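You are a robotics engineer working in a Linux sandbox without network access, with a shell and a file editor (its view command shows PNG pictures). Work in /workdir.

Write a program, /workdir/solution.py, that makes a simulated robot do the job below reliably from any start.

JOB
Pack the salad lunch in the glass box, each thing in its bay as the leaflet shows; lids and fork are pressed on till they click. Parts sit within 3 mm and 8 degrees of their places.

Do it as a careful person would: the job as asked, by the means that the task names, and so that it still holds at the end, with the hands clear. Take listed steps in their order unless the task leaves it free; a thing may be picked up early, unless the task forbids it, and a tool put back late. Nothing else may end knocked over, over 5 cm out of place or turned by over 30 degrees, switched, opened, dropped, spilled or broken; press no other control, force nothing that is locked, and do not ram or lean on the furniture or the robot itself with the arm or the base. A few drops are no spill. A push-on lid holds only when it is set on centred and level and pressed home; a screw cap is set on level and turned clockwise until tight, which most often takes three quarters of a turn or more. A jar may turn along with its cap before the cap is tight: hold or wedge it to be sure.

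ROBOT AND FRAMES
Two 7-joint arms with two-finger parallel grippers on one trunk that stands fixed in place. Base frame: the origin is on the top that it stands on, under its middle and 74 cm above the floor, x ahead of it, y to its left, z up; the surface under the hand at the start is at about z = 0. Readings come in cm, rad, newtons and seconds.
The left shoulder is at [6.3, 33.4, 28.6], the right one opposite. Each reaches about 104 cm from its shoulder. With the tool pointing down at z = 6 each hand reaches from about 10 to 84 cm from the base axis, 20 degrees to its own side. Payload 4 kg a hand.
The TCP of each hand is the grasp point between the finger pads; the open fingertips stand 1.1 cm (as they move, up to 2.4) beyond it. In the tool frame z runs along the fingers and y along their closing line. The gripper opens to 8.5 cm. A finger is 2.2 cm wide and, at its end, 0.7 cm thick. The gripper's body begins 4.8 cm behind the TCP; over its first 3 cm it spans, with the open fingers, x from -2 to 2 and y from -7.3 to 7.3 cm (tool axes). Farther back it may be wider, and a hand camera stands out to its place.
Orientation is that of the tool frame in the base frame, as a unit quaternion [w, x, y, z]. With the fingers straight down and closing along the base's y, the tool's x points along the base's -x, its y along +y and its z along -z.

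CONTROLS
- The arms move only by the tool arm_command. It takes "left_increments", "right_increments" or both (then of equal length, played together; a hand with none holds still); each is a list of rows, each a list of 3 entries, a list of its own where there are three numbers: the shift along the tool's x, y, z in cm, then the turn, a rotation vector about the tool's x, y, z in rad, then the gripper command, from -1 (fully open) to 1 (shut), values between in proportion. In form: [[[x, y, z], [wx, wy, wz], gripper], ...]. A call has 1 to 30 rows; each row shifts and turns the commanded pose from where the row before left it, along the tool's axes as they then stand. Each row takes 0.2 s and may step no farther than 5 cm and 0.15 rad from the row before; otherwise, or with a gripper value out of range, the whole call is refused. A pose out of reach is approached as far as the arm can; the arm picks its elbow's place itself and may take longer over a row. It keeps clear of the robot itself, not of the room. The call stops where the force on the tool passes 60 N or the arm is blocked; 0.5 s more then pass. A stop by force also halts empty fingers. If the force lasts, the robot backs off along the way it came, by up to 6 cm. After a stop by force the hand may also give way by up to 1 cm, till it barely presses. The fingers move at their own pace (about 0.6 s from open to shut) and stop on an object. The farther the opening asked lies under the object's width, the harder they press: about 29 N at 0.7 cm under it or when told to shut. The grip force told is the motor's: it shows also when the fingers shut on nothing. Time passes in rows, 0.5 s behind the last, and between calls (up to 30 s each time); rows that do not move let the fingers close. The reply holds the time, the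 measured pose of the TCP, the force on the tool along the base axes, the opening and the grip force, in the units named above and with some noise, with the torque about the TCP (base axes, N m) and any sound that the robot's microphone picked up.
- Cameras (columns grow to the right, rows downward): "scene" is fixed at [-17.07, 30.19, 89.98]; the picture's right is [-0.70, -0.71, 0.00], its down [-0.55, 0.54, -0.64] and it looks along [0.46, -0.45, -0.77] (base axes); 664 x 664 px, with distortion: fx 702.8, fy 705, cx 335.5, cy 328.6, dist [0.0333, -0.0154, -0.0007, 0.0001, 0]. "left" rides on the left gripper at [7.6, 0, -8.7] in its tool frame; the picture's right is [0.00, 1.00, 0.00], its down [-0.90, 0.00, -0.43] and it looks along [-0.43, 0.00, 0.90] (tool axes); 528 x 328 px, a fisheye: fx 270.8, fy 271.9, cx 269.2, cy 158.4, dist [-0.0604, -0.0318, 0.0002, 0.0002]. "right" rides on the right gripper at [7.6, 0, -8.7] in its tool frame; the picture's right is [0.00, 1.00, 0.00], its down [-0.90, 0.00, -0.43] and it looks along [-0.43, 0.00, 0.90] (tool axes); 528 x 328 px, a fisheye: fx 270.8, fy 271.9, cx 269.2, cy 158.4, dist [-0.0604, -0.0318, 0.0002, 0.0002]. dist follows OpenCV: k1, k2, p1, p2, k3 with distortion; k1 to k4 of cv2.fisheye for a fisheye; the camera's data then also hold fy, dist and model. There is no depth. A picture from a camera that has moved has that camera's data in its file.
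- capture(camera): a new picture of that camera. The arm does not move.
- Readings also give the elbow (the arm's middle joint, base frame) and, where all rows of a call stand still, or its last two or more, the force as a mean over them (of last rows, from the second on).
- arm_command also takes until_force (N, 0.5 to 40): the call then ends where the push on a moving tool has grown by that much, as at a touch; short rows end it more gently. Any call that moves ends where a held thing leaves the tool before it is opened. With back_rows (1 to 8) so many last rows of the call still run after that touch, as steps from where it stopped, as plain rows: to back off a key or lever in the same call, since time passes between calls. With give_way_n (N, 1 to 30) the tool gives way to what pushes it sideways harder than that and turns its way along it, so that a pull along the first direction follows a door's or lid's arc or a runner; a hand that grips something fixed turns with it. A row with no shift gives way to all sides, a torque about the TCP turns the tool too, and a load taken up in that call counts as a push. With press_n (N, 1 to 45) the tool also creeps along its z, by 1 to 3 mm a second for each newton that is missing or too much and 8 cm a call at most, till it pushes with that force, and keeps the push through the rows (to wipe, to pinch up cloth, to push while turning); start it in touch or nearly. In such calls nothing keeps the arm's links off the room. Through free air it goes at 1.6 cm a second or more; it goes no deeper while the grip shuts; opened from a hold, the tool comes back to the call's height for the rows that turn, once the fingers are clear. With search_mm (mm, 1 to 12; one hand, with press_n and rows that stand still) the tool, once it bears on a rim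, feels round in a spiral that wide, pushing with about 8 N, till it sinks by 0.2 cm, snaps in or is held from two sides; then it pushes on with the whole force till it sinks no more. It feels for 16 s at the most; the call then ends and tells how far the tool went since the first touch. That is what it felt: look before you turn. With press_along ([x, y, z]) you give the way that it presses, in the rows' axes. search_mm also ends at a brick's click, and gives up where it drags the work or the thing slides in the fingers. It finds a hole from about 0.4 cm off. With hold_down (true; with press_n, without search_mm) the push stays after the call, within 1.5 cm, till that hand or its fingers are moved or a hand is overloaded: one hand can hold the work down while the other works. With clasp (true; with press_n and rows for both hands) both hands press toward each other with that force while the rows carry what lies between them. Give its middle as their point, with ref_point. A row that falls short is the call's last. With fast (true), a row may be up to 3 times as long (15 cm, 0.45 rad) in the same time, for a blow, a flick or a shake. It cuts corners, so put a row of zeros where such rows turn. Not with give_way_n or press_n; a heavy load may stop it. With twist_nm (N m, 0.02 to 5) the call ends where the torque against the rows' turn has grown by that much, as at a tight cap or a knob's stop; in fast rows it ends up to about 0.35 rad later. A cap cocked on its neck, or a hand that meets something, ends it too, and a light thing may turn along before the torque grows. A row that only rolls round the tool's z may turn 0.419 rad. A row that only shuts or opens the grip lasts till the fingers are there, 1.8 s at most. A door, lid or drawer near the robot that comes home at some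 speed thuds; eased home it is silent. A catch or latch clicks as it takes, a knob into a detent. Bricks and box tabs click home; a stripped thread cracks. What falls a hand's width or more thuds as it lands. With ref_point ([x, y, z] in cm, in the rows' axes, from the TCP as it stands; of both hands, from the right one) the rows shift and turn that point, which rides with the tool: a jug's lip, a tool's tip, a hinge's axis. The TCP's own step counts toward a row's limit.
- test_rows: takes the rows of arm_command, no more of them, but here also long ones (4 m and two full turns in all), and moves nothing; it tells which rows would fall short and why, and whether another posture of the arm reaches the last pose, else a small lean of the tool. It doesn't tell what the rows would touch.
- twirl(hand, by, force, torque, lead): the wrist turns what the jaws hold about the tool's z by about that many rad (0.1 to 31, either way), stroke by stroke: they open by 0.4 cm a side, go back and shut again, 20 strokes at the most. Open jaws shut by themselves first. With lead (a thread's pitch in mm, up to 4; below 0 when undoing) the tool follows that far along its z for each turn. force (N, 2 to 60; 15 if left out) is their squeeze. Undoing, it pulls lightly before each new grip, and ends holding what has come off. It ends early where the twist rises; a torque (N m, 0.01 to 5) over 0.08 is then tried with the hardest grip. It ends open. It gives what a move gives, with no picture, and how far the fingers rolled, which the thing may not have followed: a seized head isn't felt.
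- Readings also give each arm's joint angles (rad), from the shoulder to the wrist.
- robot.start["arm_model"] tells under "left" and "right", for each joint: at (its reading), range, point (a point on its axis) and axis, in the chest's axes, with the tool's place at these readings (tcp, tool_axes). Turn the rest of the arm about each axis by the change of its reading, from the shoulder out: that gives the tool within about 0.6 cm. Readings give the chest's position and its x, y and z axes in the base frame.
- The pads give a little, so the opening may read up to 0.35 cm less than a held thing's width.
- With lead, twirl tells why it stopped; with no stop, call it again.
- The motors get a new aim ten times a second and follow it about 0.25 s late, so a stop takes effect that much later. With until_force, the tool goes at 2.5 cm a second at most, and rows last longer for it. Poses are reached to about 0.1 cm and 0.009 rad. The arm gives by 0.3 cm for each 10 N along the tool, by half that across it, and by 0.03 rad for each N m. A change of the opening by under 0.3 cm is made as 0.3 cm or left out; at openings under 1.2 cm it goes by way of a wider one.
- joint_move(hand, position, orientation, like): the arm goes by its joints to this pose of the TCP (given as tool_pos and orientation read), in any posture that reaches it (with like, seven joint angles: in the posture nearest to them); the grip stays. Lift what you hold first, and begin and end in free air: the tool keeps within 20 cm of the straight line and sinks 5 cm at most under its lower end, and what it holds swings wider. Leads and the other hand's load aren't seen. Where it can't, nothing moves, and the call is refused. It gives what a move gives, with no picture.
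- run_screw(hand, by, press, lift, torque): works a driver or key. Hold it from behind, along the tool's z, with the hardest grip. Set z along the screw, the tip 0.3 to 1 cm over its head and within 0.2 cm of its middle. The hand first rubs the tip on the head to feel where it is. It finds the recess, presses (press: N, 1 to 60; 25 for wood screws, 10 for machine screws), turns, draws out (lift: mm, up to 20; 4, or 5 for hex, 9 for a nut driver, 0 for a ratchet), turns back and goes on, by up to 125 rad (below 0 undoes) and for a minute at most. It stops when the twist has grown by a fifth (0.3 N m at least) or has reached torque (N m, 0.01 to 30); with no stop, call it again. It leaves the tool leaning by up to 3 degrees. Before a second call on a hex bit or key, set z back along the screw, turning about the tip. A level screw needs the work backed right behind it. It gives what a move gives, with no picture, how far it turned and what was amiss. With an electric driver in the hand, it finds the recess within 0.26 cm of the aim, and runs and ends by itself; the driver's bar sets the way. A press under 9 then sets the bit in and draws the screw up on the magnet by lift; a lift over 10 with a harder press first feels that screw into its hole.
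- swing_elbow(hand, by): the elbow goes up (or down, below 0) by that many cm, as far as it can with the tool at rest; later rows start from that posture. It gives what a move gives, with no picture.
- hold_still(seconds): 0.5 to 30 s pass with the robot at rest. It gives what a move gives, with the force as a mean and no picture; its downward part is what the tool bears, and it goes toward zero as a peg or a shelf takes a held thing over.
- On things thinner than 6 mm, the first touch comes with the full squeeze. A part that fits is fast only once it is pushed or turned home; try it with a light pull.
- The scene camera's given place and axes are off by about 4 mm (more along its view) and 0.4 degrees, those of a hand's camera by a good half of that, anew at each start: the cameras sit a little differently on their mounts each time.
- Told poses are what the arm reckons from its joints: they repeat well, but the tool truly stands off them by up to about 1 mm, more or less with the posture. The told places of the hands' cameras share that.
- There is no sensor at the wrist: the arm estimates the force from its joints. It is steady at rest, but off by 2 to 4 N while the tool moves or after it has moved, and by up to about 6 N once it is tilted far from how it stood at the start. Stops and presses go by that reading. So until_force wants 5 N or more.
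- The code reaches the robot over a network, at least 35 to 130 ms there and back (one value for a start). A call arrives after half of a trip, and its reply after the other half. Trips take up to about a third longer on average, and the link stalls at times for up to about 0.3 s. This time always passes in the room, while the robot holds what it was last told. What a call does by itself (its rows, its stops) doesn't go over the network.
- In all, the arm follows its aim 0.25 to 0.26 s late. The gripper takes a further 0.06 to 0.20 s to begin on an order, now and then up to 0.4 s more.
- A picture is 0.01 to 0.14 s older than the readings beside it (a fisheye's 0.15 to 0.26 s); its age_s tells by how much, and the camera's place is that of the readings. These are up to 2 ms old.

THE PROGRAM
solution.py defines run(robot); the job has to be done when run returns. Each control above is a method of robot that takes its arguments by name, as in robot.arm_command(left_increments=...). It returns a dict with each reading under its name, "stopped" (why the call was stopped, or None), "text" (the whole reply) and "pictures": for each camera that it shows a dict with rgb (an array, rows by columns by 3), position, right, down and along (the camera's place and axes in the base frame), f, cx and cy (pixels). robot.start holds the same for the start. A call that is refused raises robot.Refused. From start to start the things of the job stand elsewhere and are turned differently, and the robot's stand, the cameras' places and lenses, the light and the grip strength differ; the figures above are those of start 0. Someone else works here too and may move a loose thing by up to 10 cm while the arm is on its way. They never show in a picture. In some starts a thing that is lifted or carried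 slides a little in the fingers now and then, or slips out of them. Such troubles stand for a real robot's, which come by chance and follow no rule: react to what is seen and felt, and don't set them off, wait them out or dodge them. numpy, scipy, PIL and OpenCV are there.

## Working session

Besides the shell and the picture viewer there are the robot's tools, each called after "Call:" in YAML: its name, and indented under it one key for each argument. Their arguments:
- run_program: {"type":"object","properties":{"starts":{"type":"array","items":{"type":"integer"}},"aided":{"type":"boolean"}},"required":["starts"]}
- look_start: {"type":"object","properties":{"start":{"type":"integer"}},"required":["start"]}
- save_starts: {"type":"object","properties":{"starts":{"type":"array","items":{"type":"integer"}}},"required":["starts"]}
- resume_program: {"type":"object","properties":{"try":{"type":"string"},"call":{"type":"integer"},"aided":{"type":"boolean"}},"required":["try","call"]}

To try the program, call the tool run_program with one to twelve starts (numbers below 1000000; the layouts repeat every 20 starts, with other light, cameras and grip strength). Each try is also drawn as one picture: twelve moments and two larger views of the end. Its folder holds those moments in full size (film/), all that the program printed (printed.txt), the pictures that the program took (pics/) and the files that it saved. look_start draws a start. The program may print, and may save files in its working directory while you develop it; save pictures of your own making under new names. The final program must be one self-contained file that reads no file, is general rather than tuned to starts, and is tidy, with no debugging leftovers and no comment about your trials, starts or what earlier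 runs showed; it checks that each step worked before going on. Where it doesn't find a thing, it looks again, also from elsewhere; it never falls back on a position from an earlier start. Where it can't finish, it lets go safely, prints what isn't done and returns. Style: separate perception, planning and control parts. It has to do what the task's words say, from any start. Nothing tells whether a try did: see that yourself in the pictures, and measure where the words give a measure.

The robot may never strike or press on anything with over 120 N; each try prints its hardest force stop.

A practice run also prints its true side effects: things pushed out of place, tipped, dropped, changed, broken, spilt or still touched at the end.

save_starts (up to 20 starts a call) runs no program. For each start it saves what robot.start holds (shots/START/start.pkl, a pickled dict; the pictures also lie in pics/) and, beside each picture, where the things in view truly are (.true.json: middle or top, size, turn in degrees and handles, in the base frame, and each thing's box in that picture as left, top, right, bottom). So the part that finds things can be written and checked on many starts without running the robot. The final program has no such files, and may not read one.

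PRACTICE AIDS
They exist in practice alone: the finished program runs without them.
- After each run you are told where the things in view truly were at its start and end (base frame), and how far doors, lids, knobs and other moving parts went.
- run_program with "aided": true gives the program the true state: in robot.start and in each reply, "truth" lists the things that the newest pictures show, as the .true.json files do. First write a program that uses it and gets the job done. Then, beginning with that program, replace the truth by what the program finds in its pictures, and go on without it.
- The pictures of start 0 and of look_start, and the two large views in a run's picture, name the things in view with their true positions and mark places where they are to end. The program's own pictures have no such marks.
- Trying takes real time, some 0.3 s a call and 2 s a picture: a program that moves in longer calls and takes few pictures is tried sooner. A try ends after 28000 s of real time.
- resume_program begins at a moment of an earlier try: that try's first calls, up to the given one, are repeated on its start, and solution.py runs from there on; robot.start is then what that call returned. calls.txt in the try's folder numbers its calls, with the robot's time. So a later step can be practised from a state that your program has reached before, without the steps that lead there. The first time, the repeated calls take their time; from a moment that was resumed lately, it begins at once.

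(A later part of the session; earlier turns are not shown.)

```bash
cd /workdir/dev; cat parts/43_grasps.py parts/41_paths.py
```

```text
# =============================================================================================
# Planning: where to grip a thing and where to set it down
# =============================================================================================

CARRYING_HEIGHT = 11.0
ACROSS, ALONG, ANY_WAY = (0, 180), (-90, 90), range(0, 360, 15)

# For a thing in one of the stances, the pads meet it at a height over its middle and at a spot on
# its x axis, and the fingertips pass that point by a depth. The hand turns about the upright, leans
# about its closing line, and rolls out of square where it has to.
Grip = namedtuple("Grip", "cost width turns height depths leans spots stances rolls",
                  defaults=[(0,), UPRIGHT, (0,)])
POT_GRIPS = [Grip(0, 4.28, ANY_WAY, 0.7, (1.1, 0.9, 0.6), (0, 10, 20, 30, 44, 56, 70, 86)),
             Grip(0.3, 4.2, ANY_WAY, 0.0, (0.9, 0.3), (0, 20), stances=UPSIDE_DOWN)]
EDGE_GRIP = Grip(0.3, 4.8, ACROSS, 0.0, (0.45, 0.15), (0, 15, 30), (0, -1.4, 1.4, -2.8, 2.8, -4.0, 4.0),
                 ON_FACE, (0, 12, 24, 36))
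GRIPS = {
    LONG_DIVIDER: [Grip(0, 1.1, ACROSS, 1.6, (1.7, 1.0), (0, 10, 20)),
                   Grip(0.3, 0.3, ACROSS, 1.6, (1.7, 1.0), (0, 10, 20), (-2.0, 2.0, -4.0, 4.0, -5.2, 5.2, -5.9, 5.9),
                        UPRIGHT + UPSIDE_DOWN),
                   EDGE_GRIP._replace(spots=EDGE_GRIP.spots + (-5.5, 5.5))],
    SHORT_DIVIDER: [Grip(0, 0.3, ACROSS, 1.6, (1.7, 1.0), (0, 10, 20), (0, -1.4, 1.4, -2.8, 2.8, -4.2, 4.2)), EDGE_GRIP],
    LETTUCE: [Grip(0, 5.45, ALONG, 1.2, (1.5, 1.1, 0.8, 0.5), (0, 10, 20, 30)),
              Grip(0.3, 4.95, ACROSS, 1.1, (1.6, 1.0), (0, 15, 30)),
              Grip(0.3, 5.45, ALONG, 1.2, (1.5, 0.8), (0, 20, 45), stances=ON_FACE + UPSIDE_DOWN),
              Grip(0.3, 4.95, ACROSS, 1.2, (1.5, 0.8), (0, 20, 45), stances=ON_END + UPSIDE_DOWN),
              Grip(0.6, 3.8, ACROSS, 1.2, (1.5, 0.8), (0, 20), stances=ON_FACE),
              Grip(0.6, 3.8, ALONG, 1.2, (1.5, 0.8), (0, 20), stances=ON_END)],
    EGG: [Grip(0, 5.49, ALONG, 0.9, (0.7, 0.5, 0.35), (0, 10, 20, 30)),
          Grip(0.3, 4.3, ACROSS, 0.9, (1.1, 0.8, 0.5), (0, 15, 30)),
          Grip(0.3, 4.3, ACROSS, -0.9, (0.5, 0.2), (0, 15), stances=UPSIDE_DOWN),
          Grip(0.6, 5.49, ALONG, -0.9, (0.5, 0.2), (0, 15), stances=UPSIDE_DOWN)],
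    DRESSING: POT_GRIPS,
    BACON: POT_GRIPS,
    POT_LID: [Grip(0, 4.93, ANY_WAY, 0.35, (0.7, 0.5, 0.3, 0.15), (0, 8, 16, 24, 32)),
              Grip(0.3, 4.93, ANY_WAY, 0.35, (0.7, 0.4), (0, 16), stances=UPSIDE_DOWN)],
    BOX_LID: [Grip(0, 2.4, ACROSS, 0.45, (0.62, 0.45, 0.3), (0, 8, 16))],
    FORK: [Grip(0, 1.4, ACROSS, 0.25, (0.53, 0.38, 0.22), (0, 8, 16, 24), (-0.8,)),
           Grip(0.3, 1.4, ACROSS, 0.25, (0.53, 0.38, 0.22), (0, 8, 16, 24), (-2.0, 1.5, -4.5), UPRIGHT + UPSIDE_DOWN),
           Grip(0.3, 1.4, ACROSS, 0.25, (0.0,), (32, 40), (-0.8, 1.5))],
}

# A grasp is the tool's pose in the thing's frame. A site is where the hand takes or leaves a thing:
# it comes from high above to a pose near by, and from there straight to the tool pose. In a move
# with a meeting, the other hand takes the thing over in the air and sets it down. In a stroke, the
# shut fingertips press on a thing and draw it along.
Grasp = namedtuple("Grasp", "tool width cost square", defaults=[0.0, True])
Site = namedtuple("Site", "tool near high opening cost")
Meeting = namedtuple("Meeting", "giver taker grasp")
Move = namedtuple("Move", "side grasp pick drop goal meeting", defaults=[None])
Stroke = namedtuple("Stroke", "side site shift")
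STAND_OFF, TAKING_SPARE = 7.0, 2.0


def both_ways(angles):
    return sorted({sign * angle * DEG for angle in angles for sign in (-1, 1)})


@functools.lru_cache(maxsize=None)
def grasps(kind):
    found = []
    for grip in GRIPS[kind]:
        for stance, turn, lean, roll, depth, spot in itertools.product(
                grip.stances, grip.turns, both_ways(grip.leans), both_ways(grip.rolls), grip.depths, grip.spots):
            axes = stance.T @ about_z(turn * DEG) @ about_x(roll) @ tool_axes(0, lean)
            width, slant = grip.width * math.cos(roll), abs(math.sin(roll))
            point = kind.middle + (spot, 0, 0) + grip.height * stance[2]
            tcp = point + (depth + slant * grip.width / 2 - tip_reach(width)) * axes[:, 2]
            cost = grip.cost + abs(lean) / (35 * DEG) + grip.depths[0] - depth + 0.4 * abs(spot) + 3 * slant
            found.append(Grasp(frame(tcp, axes), width, cost, roll == 0))
    return sorted(found, key=lambda grasp: grasp.cost)


def alike_poses(kind, pose):
    """The poses in which a thing is the same as in this one."""
    turns = ANY_WAY if not kind.period else (0,) if kind in (LETTUCE, EGG, FORK) else (0, 180)
    return [pose @ level(0, 0, 0, turn * DEG) for turn in turns]


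@functools.lru_cache(maxsize=None)
def swept_hand(width):
    """Balls (x, y, z, radius) that cover a hand as it comes up to a thing and shuts on it."""
    fingers = np.vstack([finger_points(width)[::2], finger_points(width + TAKING_SPARE)[::2]])
    balls = np.vstack([np.c_[fingers, np.zeros(len(fingers))], HAND_BALLS])
    return np.vstack([balls, balls[::3] - (0, 0, 3, 0)])


def hands_apart(first, second):
    """Whether two hands can hold a thing at the same time."""
    a, b = swept_hand(first.width), swept_hand(second.width)
    distances = cdist(transform(first.tool, a[:, :3]), transform(second.tool, b[:, :3]))
    return (distances - a[:, 3:] * 1.2 - b[:, 3] * 1.2).min() > 0.5


class Planner:
    """Plans how to move one thing among the others, with the idle arm parked."""

    def __init__(self, world, thing, failures=(), without=None):
        self.world, self.thing, self.kind, self.failures = world, thing, thing.kind, failures
        self.solids = world.solids(thing, without) + MAST + list(COLUMNS.values())
        self.floors, self.sites = world.floors(), {}
        tall = [solid for solid in self.solids if solid.corners()[:, 2].max() > CARRYING_HEIGHT]
        self.tall = {side: tall + arm_solids(other, parking_stop(other).posture.joints)[:4]
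                     for side, other in OTHER_SIDE.items()}

    def site(self, side, pose, grasp, taking):
        """The site for a hand that takes or leaves the thing at a pose, or None if there is none."""
        tool = pose @ grasp.tool
        key = (side, taking, grasp.width, tuple(np.rint(tool[:3].ravel() * 500)))
        if key not in self.sites:
            self.sites[key] = self.fit_hand(side, pose, tool, grasp.width, taking)
        return self.sites[key]

    def fit_hand(self, side, pose, tool, width, taking):
        way = unit(UP - tool[2, 1] * tool[:3, 1])
        if way[2] < 0.7 or tool[2, 2] > -0.45:
            return None
        corners = transform(pose, self.kind.hull)
        solids = nearby(self.solids, tool[:3, 3], 24)
        if taking:
            rise = corners[:, 2].max() + 1.2 - transform(tool, finger_points(width))[:, 2].min()
        else:
            close = nearby(solids, transform(pose, self.kind.middle), 5.0)
            tops = [solid.corners()[:, 2].max() for solid in close]
            rise = min(max(tops, default=0), CARRYING_HEIGHT - 2) + 1.0 - corners[:, 2].min()
        near = shifted(tool, way * max(rise, 1.5) / way[2])
        high = shifted(near, UP * max(CARRYING_HEIGHT - corners[:, 2].min() - max(rise, 1.5), 1.0))
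        arm = self.fit_arm(side, tool, high)
        if arm is None:
            return None
        own = [solid.placed(pose) for solid in self.kind.solids]
        if min(hand_gap(each, solids + own + self.floors) for each in (tool, near)) < 0.15:
            return None
        if gap(transform(tool, finger_points(width)), 0.0, self.floors) < (-0.05 if has_fallen(pose) else 0.08):
            return None
        fingers = self.fit_fingers(tool, way, width, taking, nearby(solids, tool[:3, 3], 10), own)
        if fingers is None:
            return None
        failed = sum(abs(difference(tool, other)).max() < 0.3 for other in self.failures)
        return Site(tool, near, Stop(high, arm[0]), fingers[0], arm[1] + fingers[1] + failed)

    def fit_arm(self, side, tool, high):
        """A posture over the site from which the arm can go straight down, and its cost."""
        for swivel in SWIVELS:
            low, raised = solve_posture(side, tool, swivel), solve_posture(side, high, swivel)
            if not (low and raised) or abs(low.joints - raised.joints).max() > 1.0:
                continue
            tall = self.tall[side]
            if min(arm_gap(side, low, tall), arm_gap(side, raised, tall), hand_gap(high, tall)) > SWING_MARGIN / 2:
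                return raised, max(low.strain, raised.strain) + 0.03 * max(reach_to(side, tool[:3, 3]) - HANDY, 0)
        return None

    def fit_fingers(self, tool, way, width, taking, solids, own):
        """The opening with which the fingers best pass the thing and its neighbours, and its cost."""
        best, spares = None, (2.0, 1.4, 0.9, 0.6) if taking else (0.7, 0.5)
        shut = transform(tool, finger_points(width))
        for spare in spares:
            opening = max(width + spare, 1.5)
            points = transform(tool, finger_points(opening))
            if min(gap(points, 0.0, self.floors), gap(points, 0.0, own)) < 0.06:
                continue
            swept = np.vstack([shut] + [points + way * rise for rise in (0, 1.5, 4)])
            room = gap(swept, 0.0, solids)
            cost = 2 * max(0.7 - room, 0) + (0.6 if taking else 1.0) * (spares[0] - spare)
            if room > 0.03 and (best is None or cost < best[1]):
                best = opening, cost
        return best

    def best_drop(self, side, grasp, goals):
        """The cheapest site at which the hand can leave the thing at one of the goals, and that goal."""
        drops = [(self.site(side, goal, grasp, False), goal) for goal in goals]
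        return min((each for each in drops if each[0]), key=lambda each: each[0].cost, default=(None, None))

    def best_move(self, pose, goals, side_costs):
        best, least = None, math.inf
        for grasp in grasps(self.kind):
            for side, side_cost in side_costs.items():
                cost = grasp.cost + side_cost
                pick = self.site(side, pose, grasp, True) if cost < least else None
                if pick and cost + pick.cost < least:
                    drop, goal = self.best_drop(side, grasp, goals)
                    if drop and cost + pick.cost + drop.cost < least:
                        best, least = Move(side, grasp, pick, drop, goal), cost + pick.cost + drop.cost
        return best

    def meeting(self, side, first, second):
        """Stops at which the hand of this side holds the thing out, and the other is about to take it."""
        other, (a, b) = OTHER_SIDE[side], (first.tool[:3, 2], second.tool[:3, 2])
        apart = unit(a - b)
        together = unit(a + b) if np.linalg.norm(a + b) > 0.1 else unit(np.cross(first.tool[:3, 1], apart))
        own = np.c_[together, apart, np.cross(together, apart)]
        solids, best, least = CLUTTER + nearby(self.solids, np.array([34, 0, 30]), 45), None, math.inf
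        for x, y, z, angle in itertools.product((30, 36, 24), (0, -10, 10), (19, 25, 31), range(0, 360, 30)):
            toward, across = about_y(angle * DEG) @ -UP, np.array([0, -OUTWARD[side], 0])
            pose = frame((x, y, z), np.c_[toward, across, np.cross(toward, across)] @ own.T) @ frame(-self.kind.middle)
            cost = 0.05 * z + 0.02 * abs(y)
            tools = pose @ first.tool, pose @ second.tool, pose @ second.tool @ frame(-STAND_OFF * UP)
            ways = [postures(*each) for each in zip((side, other, other), tools)] if cost < least else [[]]
            if not all(ways) or abs(ways[1][0].joints - ways[2][0].joints).max() > 0.8:
                continue
            giver, taker, waiting = (each[0] for each in ways)
            cost += giver.strain + taker.strain + waiting.strain
            if cost < least and min(clearances(arm, posture.joints, finger_points(4), solids).min() for arm, posture
                                    in ((side, giver), (other, taker), (other, waiting))) > SWING_MARGIN + 0.5:
                best, least = Meeting(Stop(tools[0], giver), Stop(tools[2], waiting), second), cost
        return best

    def best_handover(self, pose, goals):
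        """A move in which one hand picks the thing up and the other one sets it down."""
        pairs, square = [], [grasp for grasp in grasps(self.kind) if grasp.square]
        for side in SIDES:
            picks = ((grasp, site) for grasp in square if (site := self.site(side, pose, grasp, True)))
            drops = ((grasp, *drop) for grasp in square if (drop := self.best_drop(OTHER_SIDE[side], grasp, goals))[0])
            picks = list(itertools.islice(picks, 48))
            for (second, drop, goal), (first, pick) in itertools.product(itertools.islice(drops, 48 * bool(picks)), picks):
                cost = first.cost + pick.cost + 1.5 * second.cost + drop.cost
                pairs.append((cost, second, Move(side, first, pick, drop, goal)))
        fitting = (pair for pair in sorted(pairs, key=lambda pair: pair[0]) if hands_apart(pair[2].grasp, pair[1]))
        for _, second, move in itertools.islice(fitting, 12):
            if meeting := self.meeting(move.side, move.grasp, second):
                return move._replace(meeting=meeting)
        return None

    def resting_poses(self, axes, count=2):
        """Poses, like these axes but for a turn, at a few level spots near by with room all round."""
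        grid = np.stack(np.meshgrid(np.arange(0, 60.0), np.arange(-64, 65.0), 1.5, indexing="ij"), -1)[:, :, 0]
        room = np.min([solid.distance(grid + UP * rise) for solid in self.solids for rise in (-1, 1, 5)], 0)
        edges = [block(*board.kind.size[:2], -9, 19).placed(board.pose) for board in self.world.boards()]
        rim = np.min([abs(edge.distance(grid)) for edge in edges], 0, initial=9)
        merit = np.where((room > 1.5) & (rim > 1.0), np.minimum(room, 7) + np.minimum(rim, 2), -math.inf)
        spots = np.array([(x, y) for x in range(14, 46, 2) for y in range(-46, 48, 2)])
        turns = [about_z(turn * DEG) @ axes for turn in range(0, 360, 30)]
        body = np.array(list(itertools.product(np.linspace(-0.5, 0.5, 9), repeat=3))) * self.kind.size
        footprints = [np.unique(np.rint(body @ turn[:2].T).astype(int), axis=0) + spots[:, None] for turn in turns]
        merits = np.array([merit[cells[..., 0], cells[..., 1] + 64].min(1) for cells in footprints])
        ranks = np.median(np.maximum(merits, 0), 0) + merits.max(0) - 0.1 * cdist(spots, [self.thing.middle[:2]])[:, 0]
        poses = []
        while count and ranks.max() > -math.inf:
            index, count = ranks.argmax(), count - 1
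            (x, y), ranks = spots[index], np.where(cdist(spots, spots[index][None])[:, 0] < 10, -math.inf, ranks)
            poses += [self.kind.resting(x, y, self.world.floor_at(x, y), turn)
                      for turn, each in zip(turns, merits[:, index]) if each > 0]
        return poses

    def next_move(self, goals, side_costs):
        """A move to one of the goals, or else to a free spot at which the thing is easier to grip."""
        pose = self.thing.pose
        move = self.best_move(pose, goals, side_costs)
        if move:
            return move
        as_it_lies = self.resting_poses(pose[:3, :3])
        if self.kind in DIVIDERS:
            return self.best_handover(pose, goals) or self.best_move(pose, as_it_lies, side_costs)
        upright = self.resting_poses(np.eye(3))
        move = self.best_move(pose, upright, side_costs)
        if move or not has_fallen(pose):
            return move
        promising = [each for each in as_it_lies[::2] if self.best_move(each, upright, side_costs)]
        return (self.best_move(pose, promising, side_costs) or self.best_handover(pose, upright)
                or self.best_move(pose, as_it_lies, side_costs))

    def pressing_site(self, side, shift=0 * UP):
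        """A site at which the shut fingers stand on the middle of the thing and can draw it by a shift."""
        own, heights = self.thing.solids(), np.arange(0, 5, 0.05)
        top = self.thing.middle + UP * next(
            (each for each in heights if gap(self.thing.middle + oval_outline(2.2, 2.2, each), 0.0, own) > 0), 5)
        sinking = UP * (transform(self.thing.pose, self.kind.hull)[:, 2].min() + min(self.kind.size) - top[2]) * shift.any()
        solids, sites = nearby(self.solids, top, 30), []
        for turn, lean in itertools.product(ANY_WAY, (0, -8, 8, -16, 16, -32, 32)):
            axes = tool_axes(yaw_of(self.thing.pose) + turn * DEG, lean * DEG)
            tool = frame(top + 0.2 * UP - axes @ (1.1 * np.sign(lean), 0, tip_reach(0)), axes)
            high, end = shifted(tool, UP * (CARRYING_HEIGHT + 1 - top[2])), shifted(tool, shift + sinking)
            arm = self.fit_arm(side, tool, high)
            if not arm or not self.fit_arm(side, end, tool) or gap(transform(tool, finger_points(0)), 0.0, own) < 0.1:
                continue
            way = [shifted(tool, share * shift + share ** 4 * sinking) for share in np.linspace(0, 1, 1 + 4 * shift.any())]
            room = min(min(gap(transform(each, finger_points(0)), 0.0, solids), hand_gap(each, solids)) for each in way)
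            if room > 0.15:
                cost = arm[1] + abs(lean) / 16 - 2 * min(room, 1.0) + 0.2 * abs(math.sin(turn * DEG))
                sites.append(Site(tool, shifted(tool, UP), Stop(high, arm[0]), 0.0, cost))
        return min(sites, key=lambda site: site.cost, default=None)

    def drags(self):
        """Shifts along the table that bring the thing to more room and run it into nothing, the best first."""
        ticks = [np.linspace(-size / 2, size / 2, int(size / 0.6) + 1) for size in self.kind.size]
        body = transform(self.thing.pose, np.array(list(itertools.product(*ticks))) + self.kind.middle)
        body, middle = body[::len(body) // 400 + 1], self.thing.middle
        bottom, boards = body[:, 2].min(), [solid for board in self.world.boards() for solid in board.solids()]
        solids = [each for each in nearby(self.solids + boards, middle, 24) if each.corners()[:, 2].max() > bottom + 0.4]
        flat, found = body * (1, 1, 0) + UP * (bottom + 0.5), []
        for turn in range(0, 360, 5):
            shifts = np.arange(15)[:, None] * about_z(yaw_of(self.thing.pose) + turn * DEG)[:, 0]
            moved, rooms = (np.min([solid.distance(points + shifts[:, None]) for solid in solids + MAST], 0)
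                            for points in (body + 0.2 * UP, flat))
            rubbing = (moved < 0.1).sum(1)
            free = np.cumsum(rubbing > 1.3 * rubbing[0] + 2) == 0
            for shift, room in list(zip(shifts[free], np.minimum(rooms[free], 2.5)))[2:]:
                floors = {self.world.floor_at(*(point + shift)[:2]) for point in flat[[0, len(flat) // 2, -1]]}
                reach = min(reach_to(side, middle + shift) for side in SIDES)
                cost = 0.04 * np.linalg.norm(shift) + 0.1 * max(24 - reach, reach - 42, 0) + 0.7 * len(floors)
                found.append((room.mean() + 0.5 * room.min() - cost, shift))
        return [shift for _, shift in sorted(found, key=lambda each: -each[0])]

    def best_stroke(self, shifts, side_costs):
        """The first of the shifts that a hand can make with its fingertips on the thing."""
        for shift in shifts:
            sites = {side: site for side in SIDES if (site := self.pressing_site(side, shift))}
            if sites:
                side = min(sites, key=lambda side: sites[side].cost + side_costs[side])
                return Stroke(side, sites[side], shift)
        return None


# =============================================================================================
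# Planning: ways through the air
# =============================================================================================

HANDY = 56.0
CLUTTER = [block(64, 130, 0, 7, x=28)]
LEAFLET_ZONE = [block(30, 100, 0, top, x=x) for top, x in ((10, 56), (19, 61), (28, 66))]
DETOURS = np.array([(0, 0, 6), (0, 0, 14), (0, 0, 24), (-8, 0, 6), (8, 0, 6)])
JOINT_WEIGHTS = np.array([1, 1.5, 0.7, 1, 0.5, 0.5, 0.25])


def reach_to(side, point):
    return math.dist(point[:2], SHOULDERS[side][:2])


def postures(side, tool):
    """The postures that reach a tool pose, the easiest first."""
    found = (solve_posture(side, tool, swivel) for swivel in SWIVELS)
    return sorted((posture for posture in found if posture), key=lambda posture: posture.strain)


def arm_solids(side, joints):
    """An arm as an obstacle for the other one."""
    tool, posture = posture_at(side, joints)
    middles = np.vstack([arm_balls(side, posture)[1::2], transform(tool, [(0, 0, -20), (0, 0, -8)])])
    return [Solid(frame(middle), (12, 12, 12), 6) for middle in middles]


def hand_gap(tool, solids):
    return gap(transform(tool, HAND_BALLS[:, :3]), HAND_BALLS[:, 3], solids)


def arm_gap(side, posture, solids):
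    return gap(arm_balls(side, posture)[3:], ARM_RADIUS, solids)


def clearances(side, joints, fingers, solids):
    """How far arm, hand and the given points of the tool frame are from each of the solids."""
    tool, posture = posture_at(side, joints)
    arm = arm_balls(side, posture)[3:]
    points = np.vstack([transform(tool, fingers), transform(tool, HAND_BALLS[:, :3]), arm])
    radii = np.r_[np.zeros(len(fingers)), HAND_BALLS[:, 3], np.full(len(arm), ARM_RADIUS)]
    return np.array([(solid.distance(points) - radii).min() for solid in solids])


def swings_clear(side, start, end, fingers, solids, margins):
    """Whether a move by the joints from one posture to another keeps the margins from the solids."""
    steps = max(3, int(abs(end - start).max() / 0.12))
    return all((clearances(side, start + share * (end - start), fingers, solids) > margins).all()
               for share in np.linspace(0, 1, steps + 1)[1:-1])


@functools.lru_cache(maxsize=None)
def hubs(side):
    """Postures with the fingers down, spread over the arm's room."""
    spots = ((32, 48), (34, 14), (20, 12), (14, 18), (4, 18), (34, -10))
    tools = [frame((x, y * OUTWARD[side], z), tool_axes(yaw * DEG * OUTWARD[side]))
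             for x, y in spots for z in (22, 36) for yaw in (180, 90, -90)]
    return [posture for tool in tools for posture in postures(side, tool)[:1]]


def pieces(side, start, end):
    """The stops of a move by the joints, so many that the tool goes nearly straight between them."""
    middle = (start + end) / 2
    first, halfway, last = (posture_at(side, joints)[0][:3, 3] for joints in (start, middle, end))
    if math.dist(halfway, (first + last) / 2) < 12 and halfway[2] > min(first[2], last[2]) - 3.5:
        return [Stop(*posture_at(side, end))]
    return pieces(side, start, middle) + pieces(side, middle, end)


def route(side, start, stop, fingers, solids):
    """The stops of a clear way from the joint angles at the start to a last stop, or None.

    The shortest way over hubs and poses near its ends is sought, leaving out legs that prove blocked.
    """
    nodes, clear = [start, stop.posture.joints], set()
    margins = np.minimum(SWING_MARGIN, np.min([clearances(side, each, fingers, solids) for each in nodes], 0) - 0.3)
    if swings_clear(side, *nodes, fingers, solids, margins):
        return pieces(side, *nodes)[:-1] + [stop]
    detours = [posture for tool in (posture_at(side, start)[0], stop.tool) for shift in DETOURS
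               for posture in postures(side, shifted(tool, shift))[:3]]
    nodes += [posture.joints for posture in detours + hubs(side)
              if (clearances(side, posture.joints, fingers, solids) > margins).all()]
    lengths = cdist(nodes * JOINT_WEIGHTS, nodes * JOINT_WEIGHTS) + 0.3
    for _ in range(600):
        distances, following = dijkstra(lengths, indices=1, return_predecessors=True)
        if math.isinf(distances[0]):
            break
        legs = [(0, following[0])]
        while legs[-1][1] != 1:
            legs.append((legs[-1][1], following[legs[-1][1]]))
        for a, b in (leg for leg in legs if leg not in clear):
            if not swings_clear(side, nodes[a], nodes[b], fingers, solids, margins):
                lengths[a, b] = lengths[b, a] = math.inf
                break
            clear.add((a, b))
        else:
            return [each for a, b in legs for each in pieces(side, nodes[a], nodes[b])][:-1] + [stop]
    return None


def viewing_pose(target, azimuth, slant, distance):
    """The tool pose at which the hand's camera sees the target in the clear part of its picture."""
    axes = tool_axes(azimuth, slant - 17 * DEG)
    camera = target - distance * tool_axes(azimuth, slant)[:, 2]
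    return frame(camera - axes @ CAMERA_MOUNT[:3, 3], axes)


def viewpoints(side, target, distance, slants, fingers, solids):
    """For each azimuth from which the hand can look at the target, a stop from which it does."""
    found = {}
    for azimuth, slant in itertools.product(np.arange(-180, 180, 20) * DEG, slants):
        tool = viewing_pose(target, azimuth, slant * DEG, distance)
        for posture in [] if azimuth in found else postures(side, tool)[:2]:
            if azimuth not in found and posture.strain < 0.8 and clearances(
                    side, posture.joints, fingers, solids).min() > SWING_MARGIN + 0.3:
                found[azimuth] = Stop(tool, posture)
    return found


def next_azimuth(stops, used, joints):
    """The viewpoint that adds most to those used so far, without a needless swing of the arm."""
    def cost(azimuth):
        apart = min((abs(wrapped(azimuth - other)) for other in used), default=math.pi)
        posture = stops[azimuth].posture
        return posture.strain + 0.15 * abs(posture.joints - joints).max() + 3 * max(0, 1.6 - apart)
    return min(stops, key=cost)


def easy_stop(side, tool):
    return Stop(tool, postures(side, tool)[0])


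def parking_stop(side):
    return easy_stop(side, frame((16, 63 * OUTWARD[side], 30), tool_axes(-110 * DEG * OUTWARD[side])))


def survey_stop(side, x, y, height):
    """A stop at which the camera looks down from above a point."""
    axes = tool_axes(math.pi, -12 * DEG)
    return easy_stop(side, frame((x, y, height) - axes @ CAMERA_MOUNT[:3, 3], axes))
```

```bash
cd /workdir/dev; cat parts/14_things.py parts/25_world.py parts/12_robotmodel.py
```

```text
# =============================================================================================
# The things of the job
# =============================================================================================

BOX_FLOOR, BOARD_TOP = 0.7, 1.2

# A patch is a convex part that shows in one material. A flat one faces up (1) or down (-1).
Patch = namedtuple("Patch", "material corners facing", defaults=[0])


ON_FACE, ON_END = [about_x(90 * DEG), about_x(-90 * DEG)], [about_y(90 * DEG), about_y(-90 * DEG)]
UPRIGHT, UPSIDE_DOWN = [np.eye(3)], [about_x(math.pi)]


def has_fallen(pose):
    return pose[2, 2] < 0.5


class Kind:
    """The looks and the bulk of a kind of thing.

    Its outline repeats after a turn by period (0 if it is round); turns are those at which it is
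    easily mistaken for itself; falls are the other ways in which it can come to lie, and then it
    may show other patches.
    """

    def __init__(self, name, size, patches, solids, period=math.pi, turns=(0,), falls=(), body=(),
                 fallen_patches=None):
        self.name, self.size, self.patches, self.solids = name, np.array(size, float), patches, solids
        self.fallen_patches = fallen_patches or patches
        self.period, self.turns, self.falls = period, np.array(turns) * DEG, falls
        self.material = patches[0].material
        self.middle = np.array([0, 0, size[2] / 2])
        self.hull = np.vstack([patch.corners for patch in (*patches, *self.fallen_patches)] + list(body))

    def patches_at(self, pose):
        return self.fallen_patches if has_fallen(pose) else self.patches

    def turned(self, pose, axes):
        """The pose turned about the thing's middle, in its own axes."""
        return pose @ frame(self.middle, axes) @ frame(-self.middle)

    def resting(self, x, y, support, axes):
        """The pose in which it lies on a support with its middle over x, y."""
        pose = frame(np.array([x, y, 0]) - axes @ self.middle, axes)
        lowest = transform(pose, self.hull)[:, 2].min() if axes[2, 2] < 0.999 else pose[2, 3]
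        return shifted(pose, UP * (support - lowest))


def slab(length, width, radius, bottom, top, centre=0.0):
    return np.vstack([rounded_outline(length, width, radius, z, centre) for z in (bottom, top)])


def drum(bottom_width, bottom, top_width, top):
    return np.vstack([oval_outline(bottom_width, bottom_width, bottom),
                      oval_outline(top_width, top_width, top)])


def make_leaflet():
    """The sheet on its stand, known by the green lids that are printed in its lower row."""
    sheet = frame((0, 0, 13.3), about_x(60 * DEG))
    slanted = np.array([(-2.3, 2.3, 0), (3.6, 0.8, 0), (2.3, -2.3, 0), (-3.6, -0.8, 0)])
    prints = [slanted + (-8.1, -7.7, 0), slanted + (8.0, -7.1, 0),
              rounded_outline(7.2, 4.9, 0, 0) + (16.0, -8.35, 0)]
    return Kind("leaflet", (42, 16, 27), [Patch("green", transform(sheet, each)) for each in prints],
                [Solid(sheet @ frame((0, 0.4, 0)), (42.4, 30.4, 0.4)), block(42, 12, 0, 13, y=6)],
                period=2 * math.pi)


def make_box():
    """The glass hardly shows; the box is known by the two green strips under its floor."""
    strips = [Patch("green", rounded_outline(2.4, 10.4, 0, 0.15, side * 7.6), 1) for side in (-1, 1)]
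    walls = [block(20, 0.4, 0, 6.3, y=side * 6.5) for side in (-1, 1)]
    walls += [block(0.4, 13.4, 0, 6.3, x=side * 9.8) for side in (-1, 1)]
    return Kind("glass box", (20, 13.4, 6.3), strips, walls + [block(20, 13.4, 0, BOX_FLOOR)])


def make_board(length, width):
    return Kind("board", (length, width, BOARD_TOP), [Patch("board", slab(length, width, 1.2, 0.6, BOARD_TOP))],
                [block(length, width, 0, BOARD_TOP, 1.2)])


def make_divider(name, length, ribs=()):
    """Standing, a divider has its lower edge hidden."""
    return Kind(name, (length, 0.3, 4.8), [Patch("green", slab(length, 0.3, 0, 0.3, 4.83))],
                [block(length, 0.3, 0, 4.8), *ribs], falls=ON_FACE[:1], body=[rib.corners() for rib in ribs],
                fallen_patches=[Patch("green", slab(length, 0.3, 0, 0, 4.8))])


def make_egg():
    """Half an egg with its cut face up; the yolk lies a little toward -x."""
    patches = [Patch("yolk", oval_outline(2.44, 2.44, 2.3, -0.2), 1),
               Patch("pale", oval_outline(5.56, 4.34, 2.27), 1)]
    bowl = [oval_outline(5.5 * scale, 4.3 * scale, z) for z, scale in ((0, 0.4), (0.5, 0.7), (1.3, 0.92))]
    return Kind("egg", (5.5, 4.3, 2.2), patches, [block(5.5, 4.3, 0, 2.2, 2.1)],
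                turns=range(0, 360, 45), body=bowl)


def make_pot(name, material):
    """Standing, a pot shows its glass under the filling's top; lying, it shows the whole filling."""
    standing = [Patch(material, oval_outline(4.0, 4.0, 3.23), 1), Patch("glass", drum(3.96, 0.02, 3.98, 3.24))]
    lying = [Patch(material, oval_outline(4.0, 4.0, 3.1), 1), Patch("glass", drum(3.7, 0.1, 4.02, 3.1))]
    return Kind(name, (4.3, 4.3, 3.4), standing, [block(4.3, 4.3, 0, 3.4, 2.15)], period=0,
                falls=[about_y(86 * DEG)], body=[drum(3.82, 0, 4.3, 3.4)], fallen_patches=lying)


LEAFLET, BOX, BOARDS = make_leaflet(), make_box(), [make_board(30, 25), make_board(28, 23)]
LONG_DIVIDER = make_divider("long divider", 12.3, [block(1.0, 1.1, 1.3, 4.8)])
SHORT_DIVIDER = make_divider("short divider", 9.2)
LETTUCE = Kind("lettuce", (5.5, 5.0, 3.8), [Patch("leaf", slab(5.44, 4.8, 1.2, 0.15, 3.86))],
               [block(5.5, 5.0, 0, 3.8, 1.2)], turns=(0, 45, 90, 135))
EGG, DRESSING, BACON = make_egg(), make_pot("dressing pot", "pale"), make_pot("bacon pot", "red")
POT_LID = Kind("pot lid", (5, 5, 1.1), [Patch("green", drum(4.88, 0.03, 4.94, 1.1))],
               [block(5, 5, 0, 1.1, 2.5)], period=0)
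BOX_LID = Kind("box lid", (20.4, 13.8, 2.7), [Patch("green", slab(20.36, 13.76, 1.28, 0.75, 0.96))],
               [block(20.4, 13.8, 0, 1.0, 1.2), block(9, 2.4, 1.0, 2.0)]
               + [block(1.2, 2.4, 2.0, 2.7, x=side * 3.9) for side in (-1, 1)],
               body=[slab(19, 12.4, 1, 0, 0.7)])
FORK = Kind("fork", (16, 2.2, 0.9),
            [Patch("red", np.vstack([slab(12.05, 1.4, 0, 0.4, 0.7, -1.92), slab(12.05, 1.1, 0, 0, 0.9, -1.92)])),
             Patch("red", slab(3.4, 2.17, 0, 0.2, 0.42, 6.15))],
            [block(12.5, 1.4, 0, 0.9, x=-1.75), block(3.5, 2.2, 0, 0.5, x=6.25)], turns=(0, 180))
FIXTURES, DIVIDERS = (LEAFLET, BOX, *BOARDS), (LONG_DIVIDER, SHORT_DIVIDER)
SOFT, POTS, CLICKING = (LETTUCE, EGG), (DRESSING, BACON), (POT_LID, BOX_LID, FORK)
DIVIDER_RAIL = block(7, 1.6, 0, 1.0)

# A place lies in the frame of the thing that holds it. The box's x is to the right in the leaflet.
Place = namedtuple("Place", "kind holder pose")
LEAFLET_STEPS = [
    Place(LONG_DIVIDER, BOX, level(0, 0, BOX_FLOOR, math.pi / 2)),
    Place(SHORT_DIVIDER, BOX, level(-4.87, 0, BOX_FLOOR)),
    Place(SHORT_DIVIDER, BOX, level(4.87, 0, BOX_FLOOR)),
    Place(LETTUCE, BOX, level(-4.83, 3.18, BOX_FLOOR)),
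    Place(EGG, BOX, level(-4.83, -3.18, BOX_FLOOR)),
    Place(DRESSING, BOX, level(4.83, 3.18, BOX_FLOOR)),
    Place(BACON, BOX, level(4.83, -3.18, BOX_FLOOR)),
    Place(POT_LID, DRESSING, level(0, 0, 2.6)),
    Place(POT_LID, BACON, level(0, 0, 2.6)),
    Place(BOX_LID, BOX, level(0, 0, 5.75)),
    Place(FORK, BOX_LID, level(0.05, 0, 2.0)),
]
HEIGHTS_IN_BOX = {**{place.kind: (BOX_FLOOR,) for place in LEAFLET_STEPS},
                  POT_LID: (BOX_FLOOR, 3.35), BOX_LID: (5.8,), FORK: (7.8, 6.7)}


class Thing:
    """A thing on the table, with its pose as last seen (None while it is not found)."""

    def __init__(self, kind):
        self.kind, self.pose, self.origin = kind, None, None
        self.handled = self.dropped = self.packed = self.clicked = False
        self.presses, self.mistakes = 0, []

    @property
    def middle(self):
        return transform(self.pose, self.kind.middle)

    def outside(self, x, y):
        """How far a point of the table lies outside of the thing's outline."""
        return (abs(transform(inverse(self.pose), (x, y, 0))[:2]) - self.kind.size[:2] / 2).max()

    def solids(self):
        return [solid.placed(self.pose) for solid in self.kind.solids]

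    def covers(self):
        if self.kind is BOX:
            return [Cover(block(2.4, 10.4, 0, 0.15, x=x).placed(self.pose), "green") for x in (-7.6, 7.6)]
        return [] if self.kind in BOARDS else [Cover(solid, self.kind.material) for solid in self.solids()]


class World:
    """What is known about the things on the table. They are listed in the order of their search."""

    def __init__(self):
        kinds = [LEAFLET, BOX_LID, BOX, *BOARDS[::-1], LONG_DIVIDER, SHORT_DIVIDER, SHORT_DIVIDER,
                 POT_LID, POT_LID, LETTUCE, FORK, BACON, EGG, DRESSING]
        self.things = [Thing(kind) for kind in kinds]
        self.box, self.rails = self.one(BOX), []

    def one(self, kind):
        return next(thing for thing in self.things if thing.kind is kind)

    def known(self, *without):
        return [thing for thing in self.things if thing.pose is not None and thing not in without]

    def boards(self):
        return [thing for thing in self.known() if thing.kind in BOARDS]

    def covers(self, without=None):
        robot = MAST + [block(13, 13, 0, 36, 6, *SHOULDERS[side][:2]) for side in SIDES]
        return ([Cover(solid, None) for solid in robot]
                + [cover for thing in self.known(without) for cover in thing.covers()])

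    def solids(self, *without):
        """All that stands up from the table and the boards."""
        return [solid for thing in self.known(*without) if thing.kind not in BOARDS
                for solid in thing.solids()] + self.rails

    def floors(self):
        """The table and the boards; these are taken a little larger than they are."""
        return TABLE + [block(*(board.kind.size[:2] + 0.5), 0, BOARD_TOP, 1.2).placed(board.pose)
                        for board in self.boards()]

    def floor_at(self, x, y):
        return BOARD_TOP if any(board.outside(x, y) < 0 for board in self.boards()) else 0.0

    def supports(self, kind, x, y):
        """The heights on which a thing at this place may rest."""
        if kind in FIXTURES:
            return [0.0]
        if self.box.pose is not None and self.box.outside(x, y) < 0:
            return HEIGHTS_IN_BOX[kind]
        boards = [board.outside(x, y) for board in self.boards()]
        nearest, margin = min(boards) if len(boards) == len(BOARDS) else 0.0, kind.size[0] / 2 + 1
        return [0.0] * int(nearest > -margin) + [BOARD_TOP] * int(nearest < margin)

    def put(self, thing, pose):
        """Note a thing's pose. The box keeps the ends that it was given, and takes its contents along."""
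        if thing is self.box and thing.pose is not None:
            if pose[:3, 0] @ thing.pose[:3, 0] < 0:
                pose = pose @ level(0, 0, 0, math.pi)
            for packed in (other for other in self.known() if other.packed):
                packed.pose = pose @ inverse(thing.pose) @ packed.pose
        thing.pose = pose

    def search(self, thing, views, count=5):
        """Find a thing anywhere in the views, but not where it was mistaken before."""
        kind, covers, best, best_merit = thing.kind, self.covers(thing), None, 0.0
        if thing is self.box:
            covers = [cover for other in self.known(thing) if not other.packed for cover in other.covers()]
        if kind in BOARDS:
            covers += [Cover(other.solids()[0], "board") for other in self.boards() if other is not thing]
        places = candidates(kind, views, covers, count + len(thing.mistakes))
        if kind in DIVIDERS and thing.dropped:
            places = candidates(kind, views, covers, 3, lying=True) + places
        for x, y, yaw in places:
            if any(math.dist((x, y), mistake[:2]) < 2 for mistake in thing.mistakes):
                continue
            found = settle(kind, x, y, yaw, self.supports(kind, x, y), views, covers)
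            found = end_to_end(kind, found, best_views(views, transform(found.pose, kind.middle), 4), covers)
            merit = found.score * min(share_in_sight(kind, found.pose, views, covers) + 0.15, 1)
            if found.score > GOOD_FIT and merit > best_merit:
                best, best_merit = found, merit
            if best_merit > 0.65:
                break
        if best:
            self.put(thing, best.pose)
        return best is not None

    def measure(self, thing, views):
        """Measure a thing near its last place. Every view has to agree with the result.

        A thing that the hand has just set down is most likely as it was left.
        """
        kind, covers, (x, y, _) = thing.kind, self.covers(thing), thing.middle
        found = settle(kind, x, y, yaw_of(thing.pose), self.supports(kind, x, y), views, covers)
        found, enough = end_to_end(kind, found, views, covers), GOOD_FIT
        if thing.handled:
            as_left = refit(kind, thing.pose, views, covers, RESTING, (5, 3, 2, 2))
            if as_left.score > max(found.score - (0.25 if kind in DIVIDERS else 0.1), FAIR_FIT):
                found, enough = as_left, FAIR_FIT
        checks = [fit(kind, found.pose, [view], covers, STILL, (2,)) for view in views]
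        if found.score < enough or any(each.count > WELL_SEEN and each.score < enough / 2 for each in checks):
            return False
        self.put(thing, right_way_round(kind, found.pose, views))
        return True

    def follow(self, thing, views):
        """Correct a thing's pose a little if the views show it well. False if it has gone.

        The dividers that sit in the box show where it is when its strips are covered.
        """
        views = [view for view in best_views(views, thing.middle, 3) if math.dist(view.eye, thing.middle) < 38]
        if not views:
            return True
        covers = covers_near(self.covers(thing), thing.kind, thing.pose, views)
        riders = [Rider(other.kind, inverse(thing.pose) @ other.pose, self.covers(other)) for other in self.known()
                  if thing is self.box and other.packed and other.kind in DIVIDERS]
        for spread, reaches in ((STILL * (2, 2, 1, 1, 1, 2), (5, 3, 2)), (RESTING, (12, 9, 6, 4, 3, 2))):
            found = refit(thing.kind, thing.pose, views, covers, spread, reaches, riders)
            if found.count < WELL_SEEN:
                return True
            if found.score > GOOD_FIT:
                self.put(thing, found.pose)
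            if found.score > POOR_FIT:
                return True
        return found.score > POOR_FIT / 2 and thing is self.box

# =============================================================================================
# The robot's shape and reach
# =============================================================================================

SIDES = ("left", "right")
OUTWARD = {"left": 1, "right": -1}
OTHER_SIDE = {"left": "right", "right": "left"}
SHOULDERS = {side: np.array([6.0, 33.0 * sign, 28.6]) for side, sign in OUTWARD.items()}
UPPER_ARM, FOREARM, WRIST_TO_TCP = 42.1, 31.4, 30.95
WRIST_REACH = (24.9, 72.7)
JOINT_LIMITS = np.array([2.9, 2.1, 2.9, 2.53, 2.9, 1.97, 2.9])
SWIVELS = (0.0, 0.35, -0.35, 0.7, -0.7)
FULLY_OPEN = 8.5
ARM_RADIUS = 5.0
SWING_MARGIN = 2.0
CAMERA_MOUNT = frame((7.56, 0, -8.73), about_y(-25.45 * DEG) @ about_z(math.pi / 2))

TABLE = [block(400, 400, -20, 0)]
MAST = [block(5, 5, 0, 110, 2.5), block(10, 10, 0, 7, 5), block(20, 8, 6, 11, 2, x=-1)]
COLUMNS = {side: block(9.6, 9.6, 0, 33, 4.8, *SHOULDERS[side][:2]) for side in SIDES}

Posture = namedtuple("Posture", "joints elbow wrist strain")
Stop = namedtuple("Stop", "tool posture")


def joint_signs(side):
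    sign = OUTWARD[side]
    return np.array([-sign, 1, sign, 1, sign, 1, sign])


def solve_posture(side, tool, swivel):
    """The joint angles for a tool pose, with the elbow swivelled from straight up, or None."""
    shoulder, wrist = SHOULDERS[side], tool[:3, 3] - WRIST_TO_TCP * tool[:3, 2]
    span = np.linalg.norm(wrist - shoulder)
    if not WRIST_REACH[0] <= span <= WRIST_REACH[1]:
        return None
    line = (wrist - shoulder) / span
    along = (UPPER_ARM ** 2 - FOREARM ** 2 + span ** 2) / (2 * span)
    upward = unit(UP - line[2] * line)
    outward = math.cos(swivel) * upward + math.sin(swivel) * np.cross(line, upward)
    elbow = shoulder + along * line + math.sqrt(UPPER_ARM ** 2 - along ** 2) * outward
    upper = (elbow - shoulder) / UPPER_ARM
    ahead = math.copysign(1, upper[:2] @ line[:2])
    angles = [math.atan2(ahead * upper[1], ahead * upper[0]), ahead * math.acos(min(upper[2], 1))]
    axes = about_z(angles[0]) @ about_y(angles[1])
    for link in (wrist - elbow, tool[:3, 2]):
        x, y, z = axes.T @ link
        angles += [math.atan2(y, x), math.atan2(math.hypot(x, y), z)]
        axes = axes @ about_z(angles[-2]) @ about_y(angles[-1])
    x, y, _ = -axes.T @ tool[:3, 0]
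    joints = np.array(angles + [math.atan2(y, x)]) * joint_signs(side)
    if (abs(joints) > JOINT_LIMITS).any() or joints[5] < 0.25:
        return None
    strain = (abs(swivel) + 2 * max(abs(joints[6]) - 2.5, 0) + 0.2 * max(span - 70.5, 0)
              + 0.2 * max(26.5 - span, 0) + max(0.5 - joints[5], 0))
    return Posture(joints, elbow, wrist, strain)


def posture_at(side, joints):
    """The tool pose and the posture for joint angles."""
    angles = joints * joint_signs(side)
    axes, points = np.eye(3), [SHOULDERS[side]]
    for index, length in enumerate((UPPER_ARM, FOREARM, WRIST_TO_TCP)):
        axes = axes @ about_z(angles[2 * index]) @ about_y(angles[2 * index + 1])
        points.append(points[-1] + length * axes[:, 2])
    tool = frame(points[3], axes @ about_z(angles[6] + math.pi))
    return tool, Posture(joints, points[1], points[2], 0.0)


def arm_balls(side, posture):
    share = np.linspace(0, 1, 9)[:, None]
    upper = SHOULDERS[side] + share * (posture.elbow - SHOULDERS[side])
    return np.vstack([upper, posture.elbow + share * (posture.wrist - posture.elbow)])


def tip_reach(opening):
    """How far the fingertips stand beyond the TCP."""
    return math.sqrt(5.75 ** 2 - (opening / 2 - 0.57) ** 2) - 3.3


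@functools.lru_cache(maxsize=256)
def finger_points(opening):
    """Points on the surface of both fingers, in the tool frame."""
    sections = [(0.0, 1.1, 0.7), (0.5, 1.1, 0.95), (1.0, 1.1, 1.25), (1.7, 1.1, 1.3),
                (2.4, 1.1, 1.3), (3.1, 1.1, 1.3), (3.8, 1.3, 1.4), (4.4, 1.9, 2.6), (5.1, 2.0, 3.05)]
    tip = tip_reach(opening)
    return np.array([(x * half, side * (opening / 2 + y * thick), tip - back)
                     for back, half, thick in sections for side in (-1, 1)
                     for x in (-1, -0.5, 0, 0.5, 1) for y in np.linspace(0, 1, 3 if thick < 2 else 6)])


def gripper_parts(opening):
    """Convex parts of the gripper that its own camera sees, as points in the tool frame."""
    fingers, tip = finger_points(opening), tip_reach(opening)
    parts = [np.array([(x, y, z) for x in (-2, 2) for y in (-3.5, 3.5) for z in (-6.1, -7)])]
    for side in (-1, 1):
        finger = fingers[fingers[:, 1] * side > 0]
        pad, knuckle = finger[finger[:, 2] > tip - 4], finger[finger[:, 2] < tip - 3.5]
        links = [(x, side * y, -6.2) for x in (-2, 2) for y in (1.0, 7.0)]
        parts += [pad, np.vstack([knuckle, links])]
    return parts


def hand_balls():
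    """Balls (x, y, z, radius) that cover the hand behind its fingers, in the tool frame."""
    balls = [(0, y, -5.8, 1.9) for y in (-5.2, -3, 3, 5.2)] + [(0, y, -8, 2.2) for y in (-4.5, 4.5)]
    balls += [(0, 0, z, 3.9) for z in (-10, -13)] + [(0, 0, z, 4.6) for z in range(-17, -32, -4)]
    balls += [(8.4, 0, -10.4, 3.2), (5, 0, -12.5, 2.2)] + [(5.5, y, -16, 2.6) for y in (-3, 0, 3)]
    return np.array(balls, float)


HAND_BALLS = hand_balls()
```

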